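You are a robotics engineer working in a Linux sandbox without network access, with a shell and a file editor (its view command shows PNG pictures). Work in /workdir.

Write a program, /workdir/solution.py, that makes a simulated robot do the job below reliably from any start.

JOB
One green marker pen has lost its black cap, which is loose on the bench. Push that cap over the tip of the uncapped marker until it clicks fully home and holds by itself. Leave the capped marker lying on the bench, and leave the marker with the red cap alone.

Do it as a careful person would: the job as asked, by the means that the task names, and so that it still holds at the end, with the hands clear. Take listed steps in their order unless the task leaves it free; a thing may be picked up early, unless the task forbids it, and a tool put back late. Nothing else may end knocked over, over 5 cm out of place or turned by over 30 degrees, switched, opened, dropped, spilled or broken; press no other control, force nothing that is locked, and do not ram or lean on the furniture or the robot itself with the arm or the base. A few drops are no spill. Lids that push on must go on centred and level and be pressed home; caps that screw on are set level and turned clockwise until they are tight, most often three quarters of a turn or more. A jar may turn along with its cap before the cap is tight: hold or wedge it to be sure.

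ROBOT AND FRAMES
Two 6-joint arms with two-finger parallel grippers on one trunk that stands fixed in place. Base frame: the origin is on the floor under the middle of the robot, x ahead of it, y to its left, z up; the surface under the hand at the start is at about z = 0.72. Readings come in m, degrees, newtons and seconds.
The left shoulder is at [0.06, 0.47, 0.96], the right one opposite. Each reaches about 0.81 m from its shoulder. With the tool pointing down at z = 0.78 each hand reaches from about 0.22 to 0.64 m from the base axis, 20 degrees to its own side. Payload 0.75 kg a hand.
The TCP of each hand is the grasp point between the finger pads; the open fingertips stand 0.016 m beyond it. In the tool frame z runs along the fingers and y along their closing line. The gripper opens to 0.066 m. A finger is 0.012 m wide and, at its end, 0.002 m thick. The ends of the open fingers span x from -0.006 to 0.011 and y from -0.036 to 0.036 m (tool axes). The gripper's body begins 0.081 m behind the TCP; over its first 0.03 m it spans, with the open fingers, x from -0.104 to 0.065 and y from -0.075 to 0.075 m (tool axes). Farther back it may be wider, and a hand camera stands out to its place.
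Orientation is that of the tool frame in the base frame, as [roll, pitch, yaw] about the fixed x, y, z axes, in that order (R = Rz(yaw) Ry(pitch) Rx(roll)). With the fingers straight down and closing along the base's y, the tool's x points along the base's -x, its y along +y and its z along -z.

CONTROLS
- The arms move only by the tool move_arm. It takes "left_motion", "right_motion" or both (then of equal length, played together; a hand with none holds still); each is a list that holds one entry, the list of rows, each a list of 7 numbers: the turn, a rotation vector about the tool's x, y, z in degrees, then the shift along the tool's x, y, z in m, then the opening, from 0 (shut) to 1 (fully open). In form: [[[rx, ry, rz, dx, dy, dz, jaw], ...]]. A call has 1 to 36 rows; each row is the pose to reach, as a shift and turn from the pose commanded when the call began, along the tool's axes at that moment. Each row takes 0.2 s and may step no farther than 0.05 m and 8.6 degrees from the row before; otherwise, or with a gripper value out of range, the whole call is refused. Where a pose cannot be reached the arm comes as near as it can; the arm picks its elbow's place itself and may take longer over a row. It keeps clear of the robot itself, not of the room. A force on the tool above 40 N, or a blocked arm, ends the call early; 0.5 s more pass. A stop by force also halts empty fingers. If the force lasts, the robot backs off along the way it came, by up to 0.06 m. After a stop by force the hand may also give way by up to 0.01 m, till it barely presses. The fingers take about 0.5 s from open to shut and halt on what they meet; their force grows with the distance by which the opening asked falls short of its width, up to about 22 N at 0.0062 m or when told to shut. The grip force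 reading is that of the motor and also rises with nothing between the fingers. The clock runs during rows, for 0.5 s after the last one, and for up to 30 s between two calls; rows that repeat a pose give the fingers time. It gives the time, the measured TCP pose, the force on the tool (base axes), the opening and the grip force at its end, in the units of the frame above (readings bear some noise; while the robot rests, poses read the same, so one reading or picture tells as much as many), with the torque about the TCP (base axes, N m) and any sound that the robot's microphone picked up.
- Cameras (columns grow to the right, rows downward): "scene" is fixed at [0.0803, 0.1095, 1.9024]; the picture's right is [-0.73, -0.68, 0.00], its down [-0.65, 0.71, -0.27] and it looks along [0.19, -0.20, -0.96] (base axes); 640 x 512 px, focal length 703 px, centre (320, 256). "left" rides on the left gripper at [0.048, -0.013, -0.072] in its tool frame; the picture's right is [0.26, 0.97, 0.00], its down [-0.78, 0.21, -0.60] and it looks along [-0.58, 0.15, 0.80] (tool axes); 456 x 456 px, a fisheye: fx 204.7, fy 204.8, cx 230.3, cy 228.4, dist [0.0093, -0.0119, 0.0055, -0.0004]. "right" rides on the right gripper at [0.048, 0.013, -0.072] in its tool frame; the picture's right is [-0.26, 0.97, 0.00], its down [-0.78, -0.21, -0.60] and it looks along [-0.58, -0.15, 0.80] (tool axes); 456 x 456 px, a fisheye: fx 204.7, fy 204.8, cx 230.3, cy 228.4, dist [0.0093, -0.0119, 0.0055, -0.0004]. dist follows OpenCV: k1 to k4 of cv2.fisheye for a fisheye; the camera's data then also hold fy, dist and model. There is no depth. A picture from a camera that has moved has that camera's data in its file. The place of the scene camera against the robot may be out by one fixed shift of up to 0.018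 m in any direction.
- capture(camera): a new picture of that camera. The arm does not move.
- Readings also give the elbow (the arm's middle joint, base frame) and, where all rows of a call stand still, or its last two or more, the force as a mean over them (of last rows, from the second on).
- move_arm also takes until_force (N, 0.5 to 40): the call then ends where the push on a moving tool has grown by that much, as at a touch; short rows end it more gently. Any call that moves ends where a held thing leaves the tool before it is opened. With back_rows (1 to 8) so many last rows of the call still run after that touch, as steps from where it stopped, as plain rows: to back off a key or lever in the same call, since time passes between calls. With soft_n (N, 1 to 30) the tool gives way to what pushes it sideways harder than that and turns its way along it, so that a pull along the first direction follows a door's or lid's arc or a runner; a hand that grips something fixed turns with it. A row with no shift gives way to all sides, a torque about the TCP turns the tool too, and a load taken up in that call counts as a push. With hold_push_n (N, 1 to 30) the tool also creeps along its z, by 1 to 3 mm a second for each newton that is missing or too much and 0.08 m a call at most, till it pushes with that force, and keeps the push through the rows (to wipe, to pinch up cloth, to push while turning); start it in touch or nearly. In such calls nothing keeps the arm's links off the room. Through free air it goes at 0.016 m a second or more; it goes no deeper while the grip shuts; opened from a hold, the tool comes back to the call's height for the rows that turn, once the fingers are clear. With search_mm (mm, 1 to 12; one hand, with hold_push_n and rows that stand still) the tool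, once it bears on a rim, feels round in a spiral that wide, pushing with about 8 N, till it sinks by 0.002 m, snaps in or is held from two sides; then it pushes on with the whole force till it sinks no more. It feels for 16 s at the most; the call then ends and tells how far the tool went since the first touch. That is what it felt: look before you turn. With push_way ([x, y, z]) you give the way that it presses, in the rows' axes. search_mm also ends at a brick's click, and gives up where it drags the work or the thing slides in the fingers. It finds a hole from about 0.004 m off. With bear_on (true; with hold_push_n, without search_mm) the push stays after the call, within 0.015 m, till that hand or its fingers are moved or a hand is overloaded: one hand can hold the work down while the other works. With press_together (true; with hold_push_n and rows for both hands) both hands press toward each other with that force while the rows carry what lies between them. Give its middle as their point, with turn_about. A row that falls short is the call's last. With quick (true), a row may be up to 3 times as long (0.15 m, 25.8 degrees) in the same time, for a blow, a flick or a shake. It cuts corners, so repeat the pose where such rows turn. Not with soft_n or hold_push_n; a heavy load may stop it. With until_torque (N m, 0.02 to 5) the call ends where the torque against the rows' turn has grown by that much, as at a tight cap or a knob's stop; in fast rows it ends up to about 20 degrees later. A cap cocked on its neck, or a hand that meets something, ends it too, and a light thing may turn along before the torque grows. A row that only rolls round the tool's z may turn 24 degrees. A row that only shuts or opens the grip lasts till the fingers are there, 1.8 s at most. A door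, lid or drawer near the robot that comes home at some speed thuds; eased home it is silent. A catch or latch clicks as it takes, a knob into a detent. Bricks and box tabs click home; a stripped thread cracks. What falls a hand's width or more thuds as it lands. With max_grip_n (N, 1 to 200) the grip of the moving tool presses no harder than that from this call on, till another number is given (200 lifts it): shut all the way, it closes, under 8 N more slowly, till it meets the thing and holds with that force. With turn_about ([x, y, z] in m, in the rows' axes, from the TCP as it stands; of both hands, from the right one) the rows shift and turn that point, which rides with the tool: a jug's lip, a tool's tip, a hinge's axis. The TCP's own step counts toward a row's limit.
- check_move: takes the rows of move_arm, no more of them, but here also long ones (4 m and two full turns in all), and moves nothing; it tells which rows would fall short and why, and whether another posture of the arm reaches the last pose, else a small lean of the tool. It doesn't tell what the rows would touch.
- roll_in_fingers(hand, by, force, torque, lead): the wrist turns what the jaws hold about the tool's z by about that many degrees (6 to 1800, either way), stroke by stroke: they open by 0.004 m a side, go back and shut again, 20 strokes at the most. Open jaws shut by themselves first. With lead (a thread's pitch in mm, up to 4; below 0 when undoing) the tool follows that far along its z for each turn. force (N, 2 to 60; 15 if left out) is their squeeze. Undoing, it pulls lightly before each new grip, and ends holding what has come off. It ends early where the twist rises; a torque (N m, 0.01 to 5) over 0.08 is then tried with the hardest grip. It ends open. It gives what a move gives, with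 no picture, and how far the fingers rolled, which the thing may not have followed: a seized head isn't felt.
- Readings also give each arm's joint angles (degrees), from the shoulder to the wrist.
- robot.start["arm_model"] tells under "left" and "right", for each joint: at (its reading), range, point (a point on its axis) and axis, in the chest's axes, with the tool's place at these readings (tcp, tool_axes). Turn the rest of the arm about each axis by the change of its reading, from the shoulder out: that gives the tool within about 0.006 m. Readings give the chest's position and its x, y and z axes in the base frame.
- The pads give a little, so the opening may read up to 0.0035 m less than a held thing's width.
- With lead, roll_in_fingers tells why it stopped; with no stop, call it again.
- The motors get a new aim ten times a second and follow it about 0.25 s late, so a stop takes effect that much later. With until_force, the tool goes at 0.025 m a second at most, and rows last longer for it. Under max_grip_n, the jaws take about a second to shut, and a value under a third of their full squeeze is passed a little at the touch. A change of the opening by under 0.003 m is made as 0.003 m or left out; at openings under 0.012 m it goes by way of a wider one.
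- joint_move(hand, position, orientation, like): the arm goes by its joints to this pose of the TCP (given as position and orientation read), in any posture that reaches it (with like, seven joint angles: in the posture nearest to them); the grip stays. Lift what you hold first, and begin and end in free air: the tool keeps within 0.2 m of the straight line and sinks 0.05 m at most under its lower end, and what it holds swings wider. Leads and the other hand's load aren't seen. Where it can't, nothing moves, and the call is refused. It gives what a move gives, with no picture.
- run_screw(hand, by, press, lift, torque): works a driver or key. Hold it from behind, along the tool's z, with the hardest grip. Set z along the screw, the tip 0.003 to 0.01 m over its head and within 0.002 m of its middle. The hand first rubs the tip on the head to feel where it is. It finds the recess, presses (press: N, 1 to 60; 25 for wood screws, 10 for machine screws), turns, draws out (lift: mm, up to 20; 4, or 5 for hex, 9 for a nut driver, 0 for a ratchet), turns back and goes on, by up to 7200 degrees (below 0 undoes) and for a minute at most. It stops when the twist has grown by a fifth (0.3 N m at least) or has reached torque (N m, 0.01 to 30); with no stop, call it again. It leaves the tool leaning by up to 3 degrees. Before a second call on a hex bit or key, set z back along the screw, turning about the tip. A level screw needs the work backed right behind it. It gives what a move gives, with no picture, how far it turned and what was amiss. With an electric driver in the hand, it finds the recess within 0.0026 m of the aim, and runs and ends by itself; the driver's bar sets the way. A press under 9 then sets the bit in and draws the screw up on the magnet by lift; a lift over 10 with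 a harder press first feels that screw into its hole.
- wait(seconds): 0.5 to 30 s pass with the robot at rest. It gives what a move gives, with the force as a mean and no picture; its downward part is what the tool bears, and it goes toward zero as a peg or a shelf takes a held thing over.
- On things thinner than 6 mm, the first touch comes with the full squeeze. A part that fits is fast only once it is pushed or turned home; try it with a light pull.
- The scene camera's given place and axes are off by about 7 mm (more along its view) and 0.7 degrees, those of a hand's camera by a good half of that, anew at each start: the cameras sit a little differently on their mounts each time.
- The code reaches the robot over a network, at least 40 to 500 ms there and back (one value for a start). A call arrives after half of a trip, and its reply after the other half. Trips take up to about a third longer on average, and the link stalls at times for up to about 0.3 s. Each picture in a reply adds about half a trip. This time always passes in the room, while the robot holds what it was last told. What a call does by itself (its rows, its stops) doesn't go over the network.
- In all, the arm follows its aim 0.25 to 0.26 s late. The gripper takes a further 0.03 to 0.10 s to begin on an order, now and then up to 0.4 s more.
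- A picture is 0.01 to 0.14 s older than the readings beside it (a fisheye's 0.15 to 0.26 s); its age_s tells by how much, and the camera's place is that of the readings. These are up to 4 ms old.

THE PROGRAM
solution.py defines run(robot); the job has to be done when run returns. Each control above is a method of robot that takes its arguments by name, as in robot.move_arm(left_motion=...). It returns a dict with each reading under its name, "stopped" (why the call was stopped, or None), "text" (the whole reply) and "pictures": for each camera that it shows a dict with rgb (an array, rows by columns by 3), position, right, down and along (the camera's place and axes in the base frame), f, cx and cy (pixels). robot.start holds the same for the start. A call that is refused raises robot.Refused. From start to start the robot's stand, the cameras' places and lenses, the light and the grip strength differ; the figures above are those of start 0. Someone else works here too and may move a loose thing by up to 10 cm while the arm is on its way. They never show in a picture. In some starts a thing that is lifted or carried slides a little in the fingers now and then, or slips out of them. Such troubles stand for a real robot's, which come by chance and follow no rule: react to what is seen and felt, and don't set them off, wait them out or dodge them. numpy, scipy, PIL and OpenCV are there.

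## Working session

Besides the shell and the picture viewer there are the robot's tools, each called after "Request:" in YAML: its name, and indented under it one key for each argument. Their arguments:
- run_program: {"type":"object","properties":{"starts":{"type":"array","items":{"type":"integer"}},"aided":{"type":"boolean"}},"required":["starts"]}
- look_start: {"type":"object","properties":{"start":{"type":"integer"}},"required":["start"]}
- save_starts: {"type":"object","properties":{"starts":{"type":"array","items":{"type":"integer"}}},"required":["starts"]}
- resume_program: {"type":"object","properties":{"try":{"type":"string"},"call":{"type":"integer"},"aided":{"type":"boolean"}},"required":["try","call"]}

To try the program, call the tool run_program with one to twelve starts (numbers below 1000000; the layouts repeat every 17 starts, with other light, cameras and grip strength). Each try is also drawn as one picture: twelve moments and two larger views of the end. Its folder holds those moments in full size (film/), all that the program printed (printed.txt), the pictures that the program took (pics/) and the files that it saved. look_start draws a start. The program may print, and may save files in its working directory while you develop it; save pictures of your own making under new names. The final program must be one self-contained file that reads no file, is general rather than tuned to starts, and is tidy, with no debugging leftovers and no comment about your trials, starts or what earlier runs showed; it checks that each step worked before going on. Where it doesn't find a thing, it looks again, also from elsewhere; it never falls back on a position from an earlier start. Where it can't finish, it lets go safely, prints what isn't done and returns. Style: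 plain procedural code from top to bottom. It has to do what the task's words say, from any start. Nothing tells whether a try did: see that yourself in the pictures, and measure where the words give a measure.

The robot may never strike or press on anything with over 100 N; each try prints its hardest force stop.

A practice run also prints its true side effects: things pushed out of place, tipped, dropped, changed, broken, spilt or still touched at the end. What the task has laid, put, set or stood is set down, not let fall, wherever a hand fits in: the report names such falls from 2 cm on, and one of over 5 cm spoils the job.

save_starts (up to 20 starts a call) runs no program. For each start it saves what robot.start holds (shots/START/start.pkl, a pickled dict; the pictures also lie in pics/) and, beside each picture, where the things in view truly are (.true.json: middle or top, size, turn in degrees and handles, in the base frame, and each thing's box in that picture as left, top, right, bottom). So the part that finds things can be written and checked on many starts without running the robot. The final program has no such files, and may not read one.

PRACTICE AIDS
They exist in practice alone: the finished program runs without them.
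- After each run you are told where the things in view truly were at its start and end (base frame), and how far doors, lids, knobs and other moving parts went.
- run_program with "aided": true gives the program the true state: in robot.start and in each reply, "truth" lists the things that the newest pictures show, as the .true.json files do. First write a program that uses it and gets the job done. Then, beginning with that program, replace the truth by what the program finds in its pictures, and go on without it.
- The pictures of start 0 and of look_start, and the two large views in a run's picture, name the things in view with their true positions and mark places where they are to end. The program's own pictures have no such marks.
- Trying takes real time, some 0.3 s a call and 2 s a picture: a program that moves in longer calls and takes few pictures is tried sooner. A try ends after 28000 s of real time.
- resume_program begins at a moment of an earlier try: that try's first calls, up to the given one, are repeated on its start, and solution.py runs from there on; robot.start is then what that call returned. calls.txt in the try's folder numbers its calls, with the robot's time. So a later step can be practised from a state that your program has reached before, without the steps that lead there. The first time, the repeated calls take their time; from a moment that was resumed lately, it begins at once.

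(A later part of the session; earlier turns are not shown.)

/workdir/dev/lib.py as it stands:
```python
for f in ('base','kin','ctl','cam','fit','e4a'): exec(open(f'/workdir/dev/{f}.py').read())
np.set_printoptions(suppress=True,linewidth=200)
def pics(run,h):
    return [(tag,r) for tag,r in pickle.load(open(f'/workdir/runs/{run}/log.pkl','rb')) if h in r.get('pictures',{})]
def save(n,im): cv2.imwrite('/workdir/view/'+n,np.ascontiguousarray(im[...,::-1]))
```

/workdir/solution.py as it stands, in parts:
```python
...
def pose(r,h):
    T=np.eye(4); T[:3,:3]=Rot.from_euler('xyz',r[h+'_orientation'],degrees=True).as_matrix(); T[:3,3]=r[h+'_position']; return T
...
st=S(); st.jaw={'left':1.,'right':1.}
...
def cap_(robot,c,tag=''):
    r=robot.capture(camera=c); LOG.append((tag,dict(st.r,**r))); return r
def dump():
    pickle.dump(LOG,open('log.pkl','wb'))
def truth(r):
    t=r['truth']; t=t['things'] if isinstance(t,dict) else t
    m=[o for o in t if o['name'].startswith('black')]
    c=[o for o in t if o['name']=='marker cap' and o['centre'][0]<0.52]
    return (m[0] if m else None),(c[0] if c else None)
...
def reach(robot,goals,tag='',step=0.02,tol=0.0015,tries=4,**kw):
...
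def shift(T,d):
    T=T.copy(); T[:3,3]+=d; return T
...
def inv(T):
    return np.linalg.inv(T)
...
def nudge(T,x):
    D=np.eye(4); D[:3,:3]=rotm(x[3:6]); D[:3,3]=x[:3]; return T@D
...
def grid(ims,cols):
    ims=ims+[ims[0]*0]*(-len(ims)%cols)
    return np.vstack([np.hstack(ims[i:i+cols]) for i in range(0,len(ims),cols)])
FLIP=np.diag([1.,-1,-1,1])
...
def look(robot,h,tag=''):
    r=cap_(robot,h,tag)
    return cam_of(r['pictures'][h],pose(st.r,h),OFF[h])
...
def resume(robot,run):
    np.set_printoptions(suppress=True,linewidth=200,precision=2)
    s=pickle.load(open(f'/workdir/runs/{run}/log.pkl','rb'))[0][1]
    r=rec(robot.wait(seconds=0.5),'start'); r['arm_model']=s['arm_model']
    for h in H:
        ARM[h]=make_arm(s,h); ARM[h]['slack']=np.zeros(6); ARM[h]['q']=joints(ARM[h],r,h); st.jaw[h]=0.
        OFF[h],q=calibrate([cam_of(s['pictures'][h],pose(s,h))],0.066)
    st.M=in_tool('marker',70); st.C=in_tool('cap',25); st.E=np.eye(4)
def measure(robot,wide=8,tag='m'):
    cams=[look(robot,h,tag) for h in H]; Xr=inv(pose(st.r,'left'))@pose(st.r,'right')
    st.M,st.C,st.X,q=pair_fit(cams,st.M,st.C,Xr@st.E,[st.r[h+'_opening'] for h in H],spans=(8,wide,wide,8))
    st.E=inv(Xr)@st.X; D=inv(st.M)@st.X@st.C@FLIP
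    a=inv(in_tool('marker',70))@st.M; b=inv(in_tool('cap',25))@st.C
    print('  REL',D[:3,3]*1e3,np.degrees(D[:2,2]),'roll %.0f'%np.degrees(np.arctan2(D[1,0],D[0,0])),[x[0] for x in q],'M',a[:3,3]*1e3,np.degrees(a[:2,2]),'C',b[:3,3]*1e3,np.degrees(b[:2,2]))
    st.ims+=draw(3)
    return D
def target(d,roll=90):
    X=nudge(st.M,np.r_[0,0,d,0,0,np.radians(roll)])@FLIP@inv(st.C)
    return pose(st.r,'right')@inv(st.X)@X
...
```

View /workdir/view/m.png

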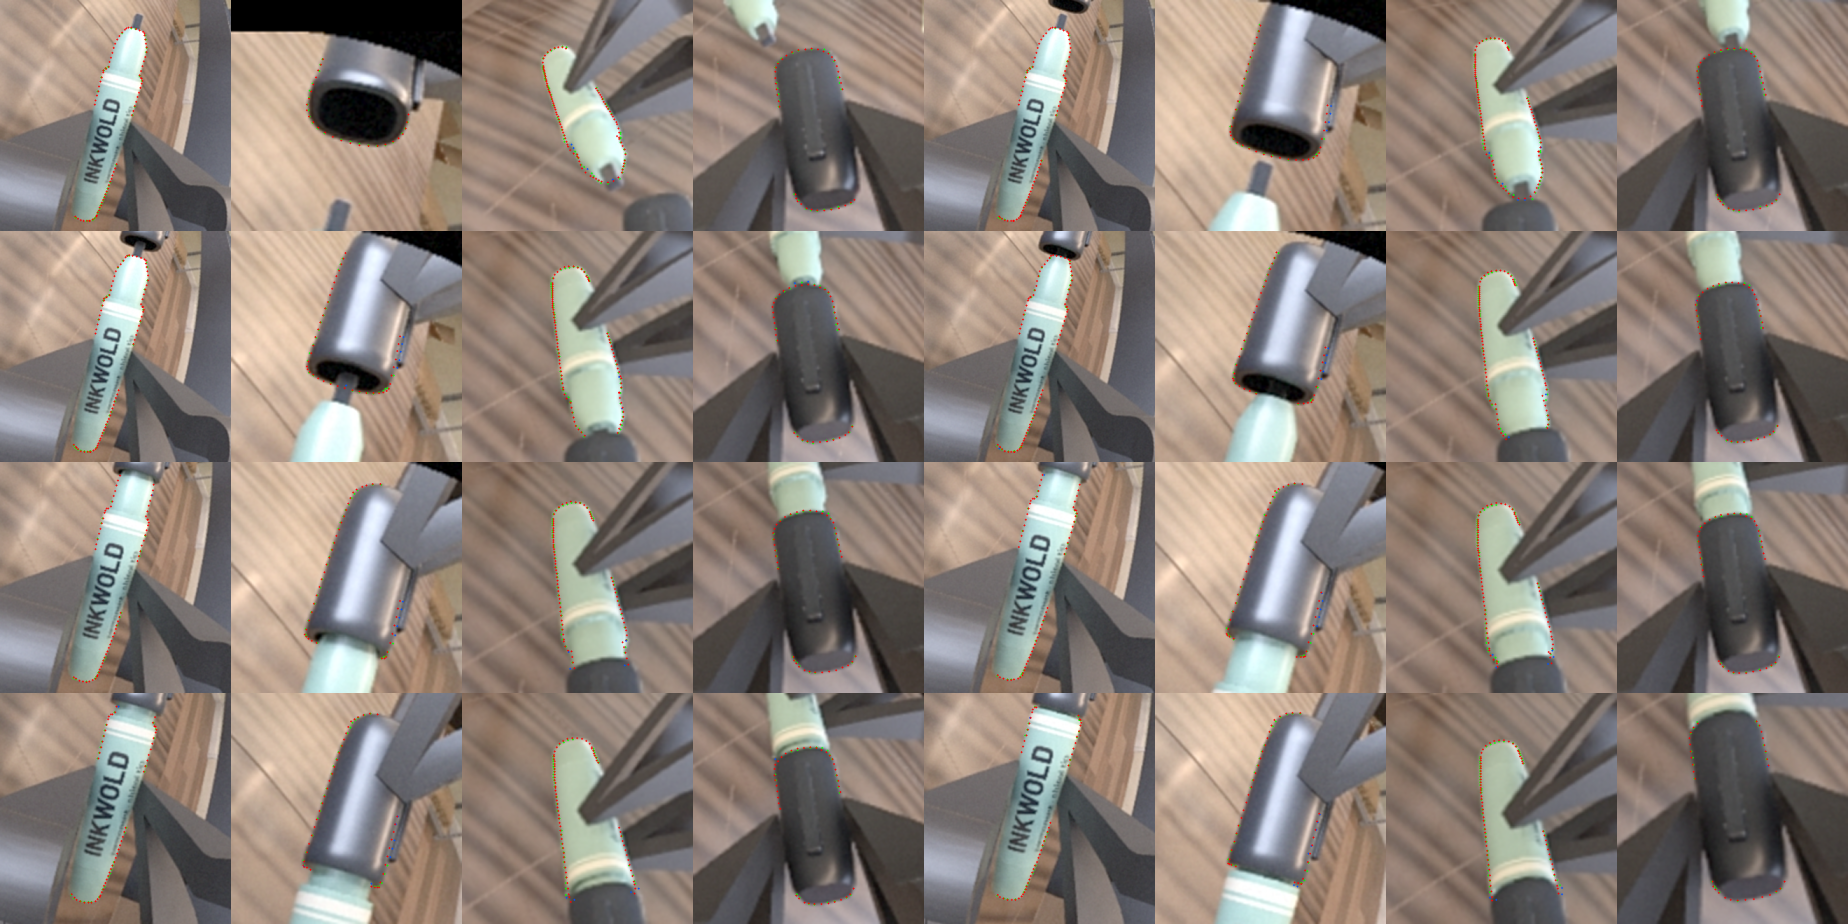

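```bash
cd /workdir; cat > dev/e6.py <<'EOF'
def run(robot):
    resume(robot,'005_start1')
    st.M=nudge(st.M,[-0.0035,0,-0.002,0,0.12,0]); st.C=nudge(st.C,[-0.0018,0,0.002,0.015,0.05,0])
    Xr=inv(pose(st.r,'left'))@pose(st.r,'right'); st.E=inv(Xr)@nudge(st.M,[0,0,0.0014,0,0,np.pi/2])@FLIP@inv(st.C)
    try:
        measure(robot)
        u=(pose(st.r,'left')@st.M)[:3,2]; L0=pose(st.r,'left'); R0=pose(st.r,'right')
        for k in range(9):
            r=reach(robot,{'right':target(-0.003)},'push',step=0.004,tries=1)
            print('   axial F',u@r['left_force'],u@r['right_force'],'L moved',(pose(r,'left')-L0)[:3,3]*1e3,[l for l in r['text'].split('\n') if not l.startswith(('left','right','chest','time'))])
            measure(robot); m,c=truth(robot.capture(camera='left')); print('   true gap',np.linalg.norm(np.array(m['centre'])-c['centre']))
    finally:
        dump(); cv2.imwrite('fits.png',grid(st.ims,8)[...,::-1])
EOF
cat dev/{base,kin,ctl,cam,fit,e4a,e5a,e6}.py > solution.py
```

```text
(no output)
```

Request:
resume_program:
  try: "006_start1"
  call: 56
  aided: true

```text
start 1: the program ran to its end; ended at 110 s after 39 calls; force stops 0; side effects: marker/cap tipped; marker was pushed out of place; marker is still touched; marker/cap is still touched; picture: runs/007_start1/film.png
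truly, at the start (base frame, m): black-ink marker pen middle [0.359, 0.161, 0.73], turned -53.0 degrees; marker cap middle [0.35, -0.08, 0.744], turned -90.0 degrees; rubber stamp middle [0.515, 0.1, 0.759], turned -82.0 degrees; contents card middle [0.505, 0.23, 0.72], turned -86.0 degrees; ink pad middle [0.525, -0.01, 0.726], turned -90.0 degrees; contents card middle [0.56, -0.15, 0.72], turned -104.0 degrees; red-ink marker pen middle [0.535, -0.252, 0.73], turned 168.0 degrees; ink pad lid middle [0.597, -0.01, 0.732], turned to 170.0 degrees (shut 0.0, open 175.0); marker cap middle [0.587, -0.263, 0.731], turned 168.0 degrees; label roll middle [0.63, 0.3, 0.771], turned -90.0 degrees; first bench drawer middle [0.416, 0.167, 0.589], slid to 0.0 (shut 0.0, open 0.32); print button middle [0.738, 0.175, 0.808], slid to -0.0 (shut 0.0, open 0.003); second bench drawer middle [0.416, -0.27, 0.589], slid to 0.0 (shut 0.0, open 0.32); printer switch middle [0.74, 0.268, 0.809], turned to -10.0 degrees (shut -10.0, open 10.0); polythene sleeve middle [0.56, -0.4, 0.72], its own corners [[0.461, -0.335, 0.72], [0.469, -0.475, 0.72], [0.658, -0.465, 0.72], [0.651, -0.325, 0.72]], 100% lying open
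truly, at the end (base frame, m): black-ink marker pen middle [0.322, 0.028, 0.777], turned 52.0 degrees; marker cap middle [0.349, -0.015, 0.794], turned -167.0 degrees; ink pad middle [0.525, -0.01, 0.726], turned -90.0 degrees; rubber stamp middle [0.515, 0.1, 0.759], turned -82.0 degrees; first bench drawer middle [0.416, 0.167, 0.589], slid to 0.0 (shut 0.0, open 0.32); contents card middle [0.56, -0.15, 0.72], turned -104.0 degrees; ink pad lid middle [0.597, -0.01, 0.732], turned to 170.0 degrees (shut 0.0, open 175.0); contents card middle [0.505, 0.23, 0.72], turned -86.0 degrees; red-ink marker pen middle [0.535, -0.252, 0.73], turned 168.0 degrees; second bench drawer middle [0.416, -0.27, 0.589], slid to 0.0 (shut 0.0, open 0.32); label roll middle [0.63, 0.3, 0.771], turned -90.0 degrees; polythene sleeve middle [0.56, -0.4, 0.72], its own corners [[0.461, -0.335, 0.72], [0.469, -0.475, 0.72], [0.658, -0.465, 0.72], [0.651, -0.325, 0.72]], 100% lying open; print button middle [0.738, 0.175, 0.808], slid to -0.0 (shut 0.0, open 0.003); postal scale middle [0.78, -0.02, 0.729], turned -88.0 degrees
truly, parts that move: ink pad lid turns from 0 (shut) to 175 (open) degrees: 170 at the start, 170 to 170 on the way, 170 at the end; first bench drawer slides from 0 (shut) to 320 (open) mm: 0 at the start, 0 to 0 on the way, 0 at the end; print button slides from 0 (shut) to 3 (open) mm: -0 at the start, -0 to -0 on the way, -0 at the end; second bench drawer slides from 0 (shut) to 320 (open) mm: 0 at the start, 0 to 0 on the way, 0 at the end; printer switch turns from -10 (shut) to 10 (open) degrees: -10 at the start, -10 to -10 on the way, -10 at the end
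05  0.05 -0.27] F [9.9, -0.1, -2.8] 
   axial F -4.06229604727329 3.7010169034788833 L moved [-0.1  1.7 -1.1] []
  REL [-0.46 -0.31 -3.3 ] [-0.02 -0.26] roll 90 [0.81, 0.64, 0.85, 0.92] M [-1.89 -0.    3.41] [3.79 0.55] C [-1.08  0.04  2.79] [ 5.85 -0.68]
   true gap 0.05386093203798091
push right t 90.6 err [-0.4 -0.1 -0.6] [ 0.2 -0.1  0.3] dq [-0.06  0.14  0.07  0.42  0.24 -0.81] F [8.6, 1.0, -1.7] 
   axial F -5.443904791937217 2.5462135298359923 L moved [-0.4  1.6 -1. ] []
  REL [-0.42 -0.2  -3.33] [-0.12 -0.42] roll 90 [0.84, 0.69, 0.83, 0.92] M [-1.82 -0.02  3.29] [3.86 0.55] C [-1.15  0.11  2.79] [ 6.23 -0.49]
   true gap 0.05386093203798091
push right t 94.0 err [-0.6 -0.2 -0.9] [-0.   0.4 -0.1] dq [-0.01  0.13  0.01  0.04  0.15  0.29] F [4.5, -4.5, -1.2] 
   axial F -5.4050929466529425 5.40591827893859 L moved [-0.8  1.6 -0.9] []
  REL [-0.53 -0.34 -3.62] [ 0.1  -0.15] roll 90 [0.86, 0.67, 0.86, 0.91] M [-2.    0.01  3.64] [3.61 0.63] C [-1.65  0.15  2.49] [ 6.06 -0.75]
   true gap 0.05435071296680476
push right t 97.3 err [-0.2  0.7 -0.8] [-0.3 -0.2 -0.2] dq [ 0.25 -0.01  0.02  0.09 -0.57  0.11] F [11.2, 1.2, -3.6] 
   axial F -5.447290940377088 2.958018879775363 L moved [-0.7  1.9 -1. ] []
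  REL [-0.48 -0.37 -3.62] [0.01 0.37] roll 90 [0.83, 0.72, 0.83, 0.91] M [-1.97 -0.08  3.6 ] [3.72 0.56] C [-0.98  0.08  2.19] [ 6.12 -0.63]
   true gap 0.05386093203798091
push right t 100.4 err [-0.7 -0.1 -1.1] [0.3 0.3 0.1] dq [-0.1   0.26  0.04  0.56  0.46 -0.57] F [-6.9, -12.9, 10.3] 
   axial F -5.872879181775856 10.862625500609148 L moved [-1.1  1.8 -1.1] []
  REL [-0.46 -0.34 -3.78] [-0.   -0.76] roll 90 [0.82, 0.7, 0.85, 0.92] M [-2.05 -0.03  3.49] [3.61 0.59] C [-0.82  0.02  2.7 ] [ 6.45 -0.68]
   true gap 0.05337602458033006
push right t 103.8 err [-1.2  0.5 -0.6] [-0.2 -0.2 -0.2] dq [ 0.33 -0.13  0.27  0.41 -0.62 -0.21] F [13.1, 4.8, -5.1] 
   axial F -5.847310341966967 0.3541932260330771 L moved [-1.5  1.6 -1.5] []
  REL [-0.58 -0.38 -3.38] [0.12 0.51] roll 90 [0.83, 0.69, 0.85, 0.91] M [-1.95  0.11  3.41] [3.75 0.54] C [-1.06 -0.09  2.32] [ 6.11 -0.83]
   true gap 0.05418486873657625
push right t 107.1 err [ 0.1 -0.9 -0.7] [0.1 0.2 0.6] dq [-0.3   0.25 -0.23 -0.56  0.74 -0.06] F [-8.1, -12.8, 9.0] 
   axial F -5.852022405152621 9.817064216045845 L moved [-2.1  0.8 -1.1] []
  REL [-0.57 -0.3  -3.72] [ 0.07 -0.73] roll 90 [0.88, 0.72, 0.84, 0.93] M [-1.84 -0.21  3.41] [3.64 0.56] C [-1.12  0.13  2.53] [ 6.51 -0.61]
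   true gap 0.053544374120910204
```

```bash
cd /workdir; cut -c1-190 runs/007_start1/printed.txt | head -24
```

```text
  REL [-0.43 -0.24 -1.  ] [ 0.26 -0.58] roll 90 [0.87, 0.7, 0.84, 0.9] M [-2.43 -0.13  0.72] [5.52 0.08] C [-1.43  0.11  2.58] [ 4.15 -0.78]
push right t 80.5 err [ 1.7  0.4 -1.2] [-0.2 -0.2 -0.3] dq [ 0.02  0.21 -0.29 -0.15 -0.39  0.24] F [10.8, -0.1, -0.7] 
   axial F -3.0136108990303327 4.7824366155507985 L moved [ 0.5  1.7 -0.9] []
  REL [-0.53 -0.4  -2.37] [ 0.19 -0.15] roll 90 [0.85, 0.73, 0.86, 0.92] M [-1.89 -0.16  2.22] [4.81 0.33] C [-1.18  0.01  2.37] [ 5.27 -0.69]
   true gap 0.05304714883949937
push right t 84.0 err [-0.3 -0.6 -0.3] [-0.3  0.2  0.1] dq [-0.   -0.05 -0.06 -0.71 -0.03  0.75] F [7.9, -0.6, 0.0] 
   axial F -4.273587604178108 4.0995676671721615 L moved [ 0.   1.9 -1.2] []
  REL [-0.54 -0.46 -2.87] [ 0.56 -0.1 ] roll 90 [0.85, 0.69, 0.83, 0.93] M [-2.01 -0.09  3.  ] [4.09 0.46] C [-1.28 -0.14  2.38] [ 5.48 -0.87]
   true gap 0.05354437412091021
push right t 87.2 err [ 0.  -0.4 -0.5] [ 0.  -0.1  0.1] dq [-0.05  0.05  0.03  0.05  0.05 -0.27] F [9.9, -0.1, -2.8] 
   axial F -4.06229604727329 3.7010169034788833 L moved [-0.1  1.7 -1.1] []
  REL [-0.46 -0.31 -3.3 ] [-0.02 -0.26] roll 90 [0.81, 0.64, 0.85, 0.92] M [-1.89 -0.    3.41] [3.79 0.55] C [-1.08  0.04  2.79] [ 5.85 -0.68]
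   true gap 0.05386093203798091
push right t 90.6 err [-0.4 -0.1 -0.6] [ 0.2 -0.1  0.3] dq [-0.06  0.14  0.07  0.42  0.24 -0.81] F [8.6, 1.0, -1.7] 
   axial F -5.443904791937217 2.5462135298359923 L moved [-0.4  1.6 -1. ] []
  REL [-0.42 -0.2  -3.33] [-0.12 -0.42] roll 90 [0.84, 0.69, 0.83, 0.92] M [-1.82 -0.02  3.29] [3.86 0.55] C [-1.15  0.11  2.79] [ 6.23 -0.49]
   true gap 0.05386093203798091
push right t 94.0 err [-0.6 -0.2 -0.9] [-0.   0.4 -0.1] dq [-0.01  0.13  0.01  0.04  0.15  0.29] F [4.5, -4.5, -1.2] 
   axial F -5.4050929466529425 5.40591827893859 L moved [-0.8  1.6 -0.9] []
  REL [-0.53 -0.34 -3.62] [ 0.1  -0.15] roll 90 [0.86, 0.67, 0.86, 0.91] M [-2.    0.01  3.64] [3.61 0.63] C [-1.65  0.15  2.49] [ 6.06 -0.75]
   true gap 0.05435071296680476
push right t 97.3 err [-0.2  0.7 -0.8] [-0.3 -0.2 -0.2] dq [ 0.25 -0.01  0.02  0.09 -0.57  0.11] F [11.2, 1.2, -3.6] 
   axial F -5.447290940377088 2.958018879775363 L moved [-0.7  1.9 -1. ] []
  REL [-0.48 -0.37 -3.62] [0.01 0.37] roll 90 [0.83, 0.72, 0.83, 0.91] M [-1.97 -0.08  3.6 ] [3.72 0.56] C [-0.98  0.08  2.19] [ 6.12 -0.63]
```

```bash
cd /workdir; cat > dev/e6.py <<'EOF'
def run(robot):
    resume(robot,'005_start1')
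    st.M=nudge(st.M,[-0.0035,0,-0.002,0,0.12,0])
    try:
        u=(pose(st.r,'left')@st.M)[:3,2]; L0=pose(st.r,'left'); R0=pose(st.r,'right')
        for k in range(12):
            sl=(pose(st.r,'left')-L0)[:3,3]@u; sr=(pose(st.r,'right')-R0)[:3,3]@u
            r=reach(robot,{'right':shift(R0,(sr-0.002)*u),'left':shift(L0,(sl+0.002)*u)},'push',step=0.002,tries=1)
            print('   axial F %.1f %.1f'%(u@r['left_force'],u@r['right_force']),'moved %.1f %.1f'%(sl*1e3,sr*1e3),[l for l in r['text'].split('\n') if not l.startswith(('left','right','chest','time'))],r['left_opening'],r['right_opening'])
            look(robot,'right'); m,c=truth(cap_(robot,'left')); print('   true gap %.1f'%(1e3*np.linalg.norm(np.array(m['centre'])-c['centre'])),m['centre'],m['tilt'],c['tilt'])
    finally:
        dump()
EOF
cat dev/{base,kin,ctl,cam,fit,e4a,e5a,e6}.py > solution.py
```

```text
(no output)
```

Request:
resume_program:
  try: "006_start1"
  call: 56
  aided: true

```text
start 1: the program ran to its end; ended at 111 s after 37 calls; force stops 1, the hardest at 40 N; side effects: marker was pushed out of place; marker is still touched; marker/cap is still touched; picture: runs/008_start1/film.png
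truly, at the start (base frame, m): black-ink marker pen middle [0.359, 0.161, 0.73], turned -53.0 degrees; marker cap middle [0.35, -0.08, 0.744], turned -90.0 degrees; rubber stamp middle [0.515, 0.1, 0.759], turned -82.0 degrees; contents card middle [0.505, 0.23, 0.72], turned -86.0 degrees; ink pad middle [0.525, -0.01, 0.726], turned -90.0 degrees; contents card middle [0.56, -0.15, 0.72], turned -104.0 degrees; red-ink marker pen middle [0.535, -0.252, 0.73], turned 168.0 degrees; ink pad lid middle [0.597, -0.01, 0.732], turned to 170.0 degrees (shut 0.0, open 175.0); marker cap middle [0.587, -0.263, 0.731], turned 168.0 degrees; label roll middle [0.63, 0.3, 0.771], turned -90.0 degrees; first bench drawer middle [0.416, 0.167, 0.589], slid to 0.0 (shut 0.0, open 0.32); print button middle [0.738, 0.175, 0.808], slid to -0.0 (shut 0.0, open 0.003); second bench drawer middle [0.416, -0.27, 0.589], slid to 0.0 (shut 0.0, open 0.32); printer switch middle [0.74, 0.268, 0.809], turned to -10.0 degrees (shut -10.0, open 10.0); polythene sleeve middle [0.56, -0.4, 0.72], its own corners [[0.461, -0.335, 0.72], [0.469, -0.475, 0.72], [0.658, -0.465, 0.72], [0.651, -0.325, 0.72]], 100% lying open
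truly, at the end (base frame, m): black-ink marker pen middle [0.325, 0.027, 0.777], turned 55.0 degrees; marker cap middle [0.352, -0.015, 0.796], turned -166.0 degrees; ink pad middle [0.525, -0.01, 0.726], turned -90.0 degrees; rubber stamp middle [0.515, 0.1, 0.759], turned -82.0 degrees; first bench drawer middle [0.416, 0.167, 0.589], slid to 0.0 (shut 0.0, open 0.32); contents card middle [0.56, -0.15, 0.72], turned -104.0 degrees; ink pad lid middle [0.597, -0.01, 0.732], turned to 170.0 degrees (shut 0.0, open 175.0); contents card middle [0.505, 0.23, 0.72], turned -86.0 degrees; red-ink marker pen middle [0.535, -0.252, 0.73], turned 168.0 degrees; second bench drawer middle [0.416, -0.27, 0.589], slid to 0.0 (shut 0.0, open 0.32); label roll middle [0.63, 0.3, 0.771], turned -90.0 degrees; print button middle [0.738, 0.175, 0.808], slid to -0.0 (shut 0.0, open 0.003); postal scale middle [0.78, -0.02, 0.729], turned -88.0 degrees; polythene sleeve middle [0.56, -0.4, 0.72], its own corners [[0.461, -0.335, 0.72], [0.469, -0.475, 0.72], [0.658, -0.465, 0.72], [0.651, -0.325, 0.72]], 100% lying open
truly, parts that move: ink pad lid turns from 0 (shut) to 175 (open) degrees: 170 at the start, 170 to 170 on the way, 170 at the end; first bench drawer slides from 0 (shut) to 320 (open) mm: 0 at the start, 0 to 0 on the way, 0 at the end; print button slides from 0 (shut) to 3 (open) mm: -0 at the start, -0 to -0 on the way, -0 at the end; second bench drawer slides from 0 (shut) to 320 (open) mm: 0 at the start, 0 to 0 on the way, 0 at the end; printer switch turns from -10 (shut) to 10 (open) degrees: -10 at the start, -10 to -10 on the way, -10 at the end
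18 -0.12 -0.03 -0.8  -0.25  0.79] F [0.0, -21.3, -2.3] 
push left t 95.7 err [-0.9  1.4 -1.6] [ 0.1  0.4 -0.1] dq [-0.13  0.23  0.06 -0.05  0.34 -0.05] F [-3.9, 16.5, -14.0] 
   axial F -20.0 16.6 moved -1.0 -2.7 [] 0.0185 0.0199
   true gap 53.1 [0.323, 0.028, 0.777] 70 71
push right t 98.4 err [ 2.9 -0.6 -0.1] [ 0.3 -0.5  0.1] dq [-0.31  0.17 -0.17  0.33  0.09 -0.87] F [-2.6, -27.1, 10.8] 
push left t 98.4 err [ 0.3  1.5 -2.1] [ 0.5 -0.3 -0.3] dq [-0.05  0.13 -0.11 -0.74 -0.17  0.19] F [0.7, 15.8, -15.5] 
   axial F -17.8 24.6 moved -1.0 -2.6 [] 0.0184 0.02
   true gap 52.6 [0.325, 0.028, 0.776] 69 70
push right t 101.1 err [ 2.8 -1.3  1.4] [ 0.   0.1 -0.1] dq [-0.39 -0.07 -0.24 -0.6   0.28  0.55] F [15.5, -12.3, -5.0] 
push left t 101.1 err [-0.3  1.  -0.4] [ 0.2  0.1 -0.2] dq [-0.06 -0.01  0.01 -0.37  0.09  0.21] F [-2.7, 18.9, -13.9] 
   axial F -21.4 15.6 moved -0.8 -2.9 [] 0.0184 0.02
   true gap 52.6 [0.324, 0.027, 0.778] 69 69
push right t 103.9 err [ 2.8 -0.9  2.3] [ 0.2 -0.3 -0.5] dq [-0.24 -0.31  0.17  0.43 -0.19 -0.29] F [16.9, -13.3, -2.5] 
push left t 103.9 err [ 0.4  1.3 -0.1] [ 0.  -0.3 -0.2] dq [-0.11 -0.12  0.18 -0.12 -0.09 -0.37] F [-13.8, 31.2, 2.3] 
   axial F -31.2 17.9 moved 0.1 -2.0 [] 0.0185 0.0202
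   true gap 53.1 [0.325, 0.027, 0.779] 69 69
push right t 107.0 err [ 1.4 -1.  -0.6] [-0.1  0.2 -0.4] dq [-0.16  0.05 -0.02 -0.05 -0.1   0.38] F [-0.4, -0.1, 1.6] stopped in row 2 (left hand): the force on the tool passed its limit at 40 N (the readings are from after the stop); the commanded pose is now the measured one
push left t 107.0 err [-2.3  1.3 -2.1] [0.3 0.7 0.2] dq [0.03 0.13 0.35 0.14 0.11 0.32] F [-5.7, 3.4, 1.0] stopped in row 2 (left hand): the force on the tool passed its limit at 40 N (the readings are from after the stop); the commanded pose is now the measured one
   axial F -5.1 0.4 moved 1.3 -1.2 ['stops so far: 1, the hardest at 40 N', 'stopped in row 2 (left hand): the force on the tool passed its limit at 40 N (the readings are from after the stop); the commanded pose is now the measured one'] 0.0185 0.02
   true gap 52.8 [0.323, 0.026, 0.777] 70 70
push right t 109.7 err [ 2.5 -1.2  0.3] [ 0.1  0.1 -0.5] dq [-0.28 -0.03  0.06  0.34 -0.06 -0.07] F [1.0, -1.2, -0.3] 
push left t 109.7 err [-0.1  1.  -1.6] [ 0.5 -0.4 -0.2] dq [ 0.07 -0.04  0.09 -0.51 -0.42  0.08] F [9.7, -9.2, -14.5] 
   axial F 7.2 1.3 moved 0.4 -2.0 ['stops so far: 1, the hardest at 40 N'] 0.0185 0.02
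   true gap 53.4 [0.325, 0.027, 0.777] 70 70
```

```bash
cd /workdir; grep -v "^push" runs/008_start1/printed.txt | cut -c1-190 | head -14
```

```text
   axial F -19.5 12.2 moved 0.0 0.0 [] 0.0184 0.0199
   true gap 53.5 [0.324, 0.029, 0.773] 71 71
   axial F 3.8 2.3 moved -3.0 -3.3 [] 0.0184 0.0199
   true gap 53.9 [0.323, 0.029, 0.774] 71 71
   axial F 1.6 10.7 moved -2.9 -3.3 [] 0.0184 0.0199
   true gap 52.7 [0.322, 0.029, 0.777] 71 71
   axial F -18.0 17.5 moved -3.3 -3.6 [] 0.0184 0.0199
   true gap 53.5 [0.323, 0.031, 0.777] 71 71
   axial F -29.1 17.7 moved -3.6 -4.9 [] 0.0184 0.0199
   true gap 52.2 [0.325, 0.029, 0.777] 71 71
   axial F -26.7 12.8 moved -1.9 -3.2 [] 0.0185 0.0199
   true gap 52.2 [0.325, 0.028, 0.777] 70 71
   axial F -20.0 16.6 moved -1.0 -2.7 [] 0.0185 0.0199
   true gap 53.1 [0.323, 0.028, 0.777] 70 71
```

```bash
cd /workdir; cat > dev/t.py <<'EOF'
exec(open('dev/lib.py').read())
for run in ['006_start1','007_start1','008_start1']:
    L=pickle.load(open(f'runs/{run}/log.pkl','rb'))
    print(run,set(k for t,r in L for k in r)-set(L[0][1]), set(r['text'] for t,r in L if 'taken' in r))
ims=[]
for h in H:
    row=[]
    for i in (0,2,3,4,5,9,11):
        r=pics('008_start1',h)[i][1]; im=r['pictures'][h]['rgb']
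        im=im[110:170,235:295] if h=='left' else im[140:200,200:260]
        row.append(cv2.resize(im,None,fx=4,fy=4,interpolation=cv2.INTER_CUBIC))
    ims.append(np.hstack(row))
save('m.png',np.vstack(ims))
EOF
python3 dev/t.py; tail -40 runs/008_start1/calls.txt | grep move | tr '\n' ';'
```

```text
006_start1 {'dbg', "right joints allow a turn about the tool's z of", 'taken'} {'taken'}
007_start1 {'dbg', "right joints allow a turn about the tool's z of", 'taken'} {'taken'}
008_start1 {"left joints allow a turn about the tool's z of", 'taken', 'dbg', "right joints allow a turn about the tool's z of", 'stopped in row 2 (left hand)', 'stops so far'} {'taken'}
56 76.1 s move_arm;58 79.1 s move_arm;61 82.0 s move_arm;64 84.9 s move_arm;67 87.5 s move_arm;70 90.2 s move_arm;73 93.0 s move_arm;76 95.7 s move_arm;79 98.4 s move_arm;82 101.1 s move_arm;85 103.9 s move_arm;88 107.0 s move_arm;91 109.7 s move_arm;
```

View /workdir/view/m.png

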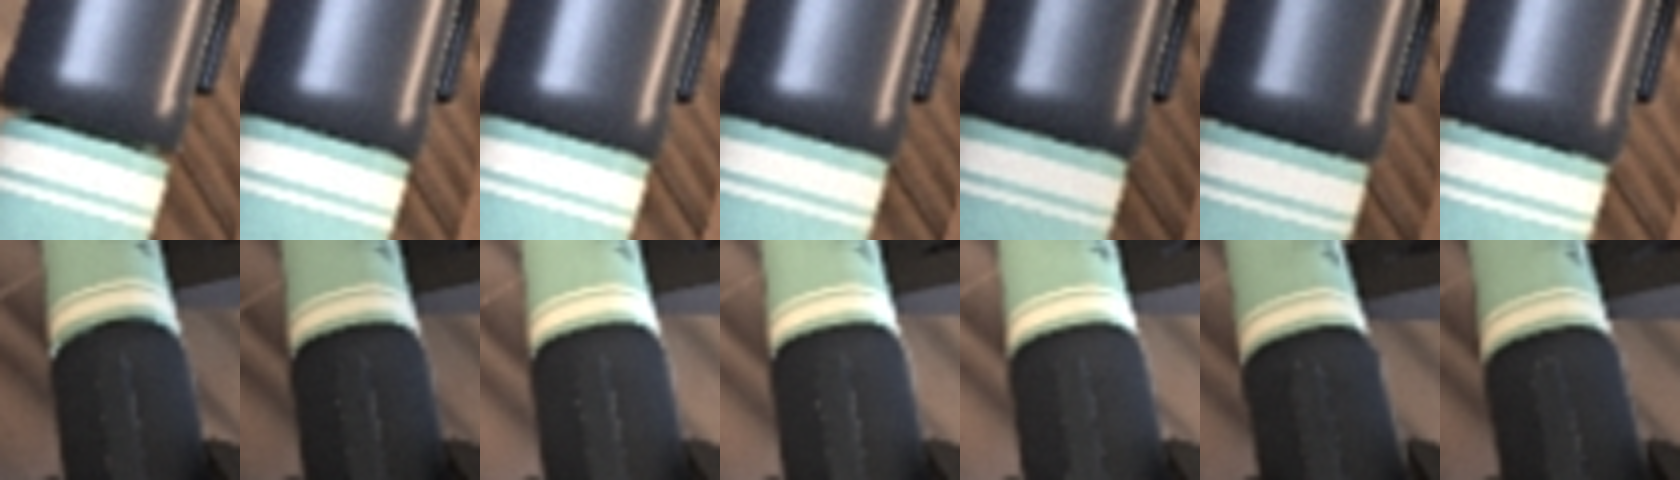

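```bash
cd /workdir; cat > dev/e7.py <<'EOF'
def run(robot):
    resume(robot,'005_start1')
    st.M=nudge(st.M,[-0.0035,0,-0.002,0,0.12,0])
    try:
        u=(pose(st.r,'left')@st.M)[:3,2]; L0=pose(st.r,'left'); R0=pose(st.r,'right')
        out=[]
        for k in range(9):
            sl=(pose(st.r,'left')-L0)[:3,3]@u; sr=(pose(st.r,'right')-R0)[:3,3]@u
            import io,contextlib
            with contextlib.redirect_stdout(io.StringIO()):
                r=reach(robot,{'right':shift(R0,(sr+0.0015)*u),'left':shift(L0,(sl-0.0015)*u)},'pull',step=0.002,tries=1)
            sl=(pose(st.r,'left')-L0)[:3,3]@u; sr=(pose(st.r,'right')-R0)[:3,3]@u
            m,c=truth(cap_(robot,'left'))
            print('axial F %.1f %.1f'%(u@r['left_force'],u@r['right_force']),'apart %.1f'%((sr-sl)*1e3),[l for l in r['text'].split('\n') if not l.startswith(('left','right','chest','time','stops'))],'true gap %.1f'%(1e3*np.linalg.norm(np.array(m['centre'])-c['centre'])))
    finally:
        dump()
EOF
cat dev/{base,kin,ctl,cam,fit,e4a,e5a,e7}.py > solution.py
```

```text
(no output)
```

Request:
resume_program:
  try: "008_start1"
  call: 91
  aided: true

```text
start 1: the program ran to its end; ended at 130 s after 19 calls; force stops 1, the hardest at 40 N; side effects: marker was pushed out of place; marker is still touched; marker/cap is still touched; picture: runs/009_start1/film.png
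truly, at the start (base frame, m): black-ink marker pen middle [0.359, 0.161, 0.73], turned -53.0 degrees; marker cap middle [0.35, -0.08, 0.744], turned -90.0 degrees; rubber stamp middle [0.515, 0.1, 0.759], turned -82.0 degrees; contents card middle [0.505, 0.23, 0.72], turned -86.0 degrees; ink pad middle [0.525, -0.01, 0.726], turned -90.0 degrees; contents card middle [0.56, -0.15, 0.72], turned -104.0 degrees; red-ink marker pen middle [0.535, -0.252, 0.73], turned 168.0 degrees; ink pad lid middle [0.597, -0.01, 0.732], turned to 170.0 degrees (shut 0.0, open 175.0); marker cap middle [0.587, -0.263, 0.731], turned 168.0 degrees; label roll middle [0.63, 0.3, 0.771], turned -90.0 degrees; first bench drawer middle [0.416, 0.167, 0.589], slid to 0.0 (shut 0.0, open 0.32); print button middle [0.738, 0.175, 0.808], slid to -0.0 (shut 0.0, open 0.003); second bench drawer middle [0.416, -0.27, 0.589], slid to 0.0 (shut 0.0, open 0.32); printer switch middle [0.74, 0.268, 0.809], turned to -10.0 degrees (shut -10.0, open 10.0); polythene sleeve middle [0.56, -0.4, 0.72], its own corners [[0.461, -0.335, 0.72], [0.469, -0.475, 0.72], [0.658, -0.465, 0.72], [0.651, -0.325, 0.72]], 100% lying open
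truly, at the end (base frame, m): black-ink marker pen middle [0.329, 0.022, 0.779], turned 54.0 degrees; marker cap middle [0.355, -0.02, 0.797], turned -166.0 degrees; ink pad middle [0.525, -0.01, 0.726], turned -90.0 degrees; rubber stamp middle [0.515, 0.1, 0.759], turned -82.0 degrees; contents card middle [0.56, -0.15, 0.72], turned -104.0 degrees; ink pad lid middle [0.597, -0.01, 0.732], turned to 170.0 degrees (shut 0.0, open 175.0); first bench drawer middle [0.416, 0.167, 0.589], slid to 0.0 (shut 0.0, open 0.32); contents card middle [0.505, 0.23, 0.72], turned -86.0 degrees; red-ink marker pen middle [0.535, -0.252, 0.73], turned 168.0 degrees; second bench drawer middle [0.416, -0.27, 0.589], slid to 0.0 (shut 0.0, open 0.32); label roll middle [0.63, 0.3, 0.771], turned -90.0 degrees; polythene sleeve middle [0.56, -0.4, 0.72], its own corners [[0.461, -0.335, 0.72], [0.469, -0.475, 0.72], [0.658, -0.465, 0.72], [0.651, -0.325, 0.72]], 100% lying open; print button middle [0.738, 0.175, 0.808], slid to -0.0 (shut 0.0, open 0.003); postal scale middle [0.78, -0.02, 0.729], turned -88.0 degrees
truly, parts that move: ink pad lid turns from 0 (shut) to 175 (open) degrees: 170 at the start, 170 to 170 on the way, 170 at the end; first bench drawer slides from 0 (shut) to 320 (open) mm: 0 at the start, 0 to 0 on the way, 0 at the end; print button slides from 0 (shut) to 3 (open) mm: -0 at the start, -0 to -0 on the way, -0 at the end; second bench drawer slides from 0 (shut) to 320 (open) mm: 0 at the start, 0 to 0 on the way, 0 at the end; printer switch turns from -10 (shut) to 10 (open) degrees: -10 at the start, -10 to -10 on the way, -10 at the end
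axial F 10.9 -5.9 apart -0.1 [] true gap 52.6
axial F -14.3 3.1 apart -0.0 [] true gap 52.2
axial F 7.6 -5.3 apart -0.1 [] true gap 53.1
axial F -5.4 -7.6 apart 0.1 [] true gap 53.4
axial F 11.8 -3.8 apart -0.3 [] true gap 52.2
axial F 1.9 -4.4 apart 0.1 [] true gap 52.6
axial F -6.9 -8.6 apart 0.2 [] true gap 53.4
axial F 8.6 -5.1 apart -0.1 [] true gap 53.4
axial F 9.2 -7.3 apart 0.1 [] true gap 52.6
```

Request:
resume_program:
  try: "006_start1"
  call: 56
  aided: true

```text
start 1: the program ran to its end; ended at 96 s after 19 calls; force stops 0; side effects: marker/cap tipped; marker was pushed out of place; marker is still touched; marker/cap is still touched; marker does not stay where it was left; marker/cap does not stay where it was left; picture: runs/010_start1/film.png
truly, at the start (base frame, m): black-ink marker pen middle [0.359, 0.161, 0.73], turned -53.0 degrees; marker cap middle [0.35, -0.08, 0.744], turned -90.0 degrees; rubber stamp middle [0.515, 0.1, 0.759], turned -82.0 degrees; contents card middle [0.505, 0.23, 0.72], turned -86.0 degrees; ink pad middle [0.525, -0.01, 0.726], turned -90.0 degrees; contents card middle [0.56, -0.15, 0.72], turned -104.0 degrees; red-ink marker pen middle [0.535, -0.252, 0.73], turned 168.0 degrees; ink pad lid middle [0.597, -0.01, 0.732], turned to 170.0 degrees (shut 0.0, open 175.0); marker cap middle [0.587, -0.263, 0.731], turned 168.0 degrees; label roll middle [0.63, 0.3, 0.771], turned -90.0 degrees; first bench drawer middle [0.416, 0.167, 0.589], slid to 0.0 (shut 0.0, open 0.32); print button middle [0.738, 0.175, 0.808], slid to -0.0 (shut 0.0, open 0.003); second bench drawer middle [0.416, -0.27, 0.589], slid to 0.0 (shut 0.0, open 0.32); printer switch middle [0.74, 0.268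, 0.809], turned to -10.0 degrees (shut -10.0, open 10.0); polythene sleeve middle [0.56, -0.4, 0.72], its own corners [[0.461, -0.335, 0.72], [0.469, -0.475, 0.72], [0.658, -0.465, 0.72], [0.651, -0.325, 0.72]], 100% lying open
truly, at the end (base frame, m): black-ink marker pen middle [0.321, 0.035, 0.772], turned 52.0 degrees; marker cap middle [0.353, -0.018, 0.794], turned -167.0 degrees; ink pad middle [0.525, -0.01, 0.726], turned -90.0 degrees; rubber stamp middle [0.515, 0.1, 0.759], turned -82.0 degrees; first bench drawer middle [0.416, 0.167, 0.589], slid to 0.0 (shut 0.0, open 0.32); contents card middle [0.56, -0.15, 0.72], turned -104.0 degrees; ink pad lid middle [0.597, -0.01, 0.732], turned to 170.0 degrees (shut 0.0, open 175.0); contents card middle [0.505, 0.23, 0.72], turned -86.0 degrees; red-ink marker pen middle [0.535, -0.252, 0.73], turned 168.0 degrees; second bench drawer middle [0.416, -0.27, 0.589], slid to 0.0 (shut 0.0, open 0.32); label roll middle [0.63, 0.3, 0.771], turned -90.0 degrees; polythene sleeve middle [0.56, -0.4, 0.72], its own corners [[0.461, -0.335, 0.72], [0.469, -0.475, 0.72], [0.658, -0.465, 0.72], [0.651, -0.325, 0.72]], 100% lying open; postal scale middle [0.78, -0.02, 0.729], turned -88.0 degrees; print button middle [0.738, 0.175, 0.808], slid to -0.0 (shut 0.0, open 0.003)
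truly, parts that move: ink pad lid turns from 0 (shut) to 175 (open) degrees: 170 at the start, 170 to 170 on the way, 170 at the end; first bench drawer slides from 0 (shut) to 320 (open) mm: 0 at the start, 0 to 0 on the way, 0 at the end; print button slides from 0 (shut) to 3 (open) mm: -0 at the start, -0 to -0 on the way, -0 at the end; second bench drawer slides from 0 (shut) to 320 (open) mm: 0 at the start, 0 to 0 on the way, 0 at the end; printer switch turns from -10 (shut) to 10 (open) degrees: -10 at the start, -10 to -10 on the way, -10 at the end
axial F 7.1 0.6 apart -0.0 [] true gap 53.9
axial F 9.6 1.4 apart -0.0 [] true gap 54.7
axial F 4.1 -4.0 apart 0.2 [] true gap 53.4
axial F -1.7 2.0 apart 1.8 [] true gap 56.0
axial F 11.7 -7.2 apart 2.3 [] true gap 56.3
axial F 6.3 -8.0 apart 4.3 [] true gap 58.4
axial F 12.8 -4.3 apart 6.1 [] true gap 60.4
axial F -7.9 -9.2 apart 7.9 [] true gap 61.6
axial F 6.3 2.1 apart 11.1 [] true gap 65.4
```

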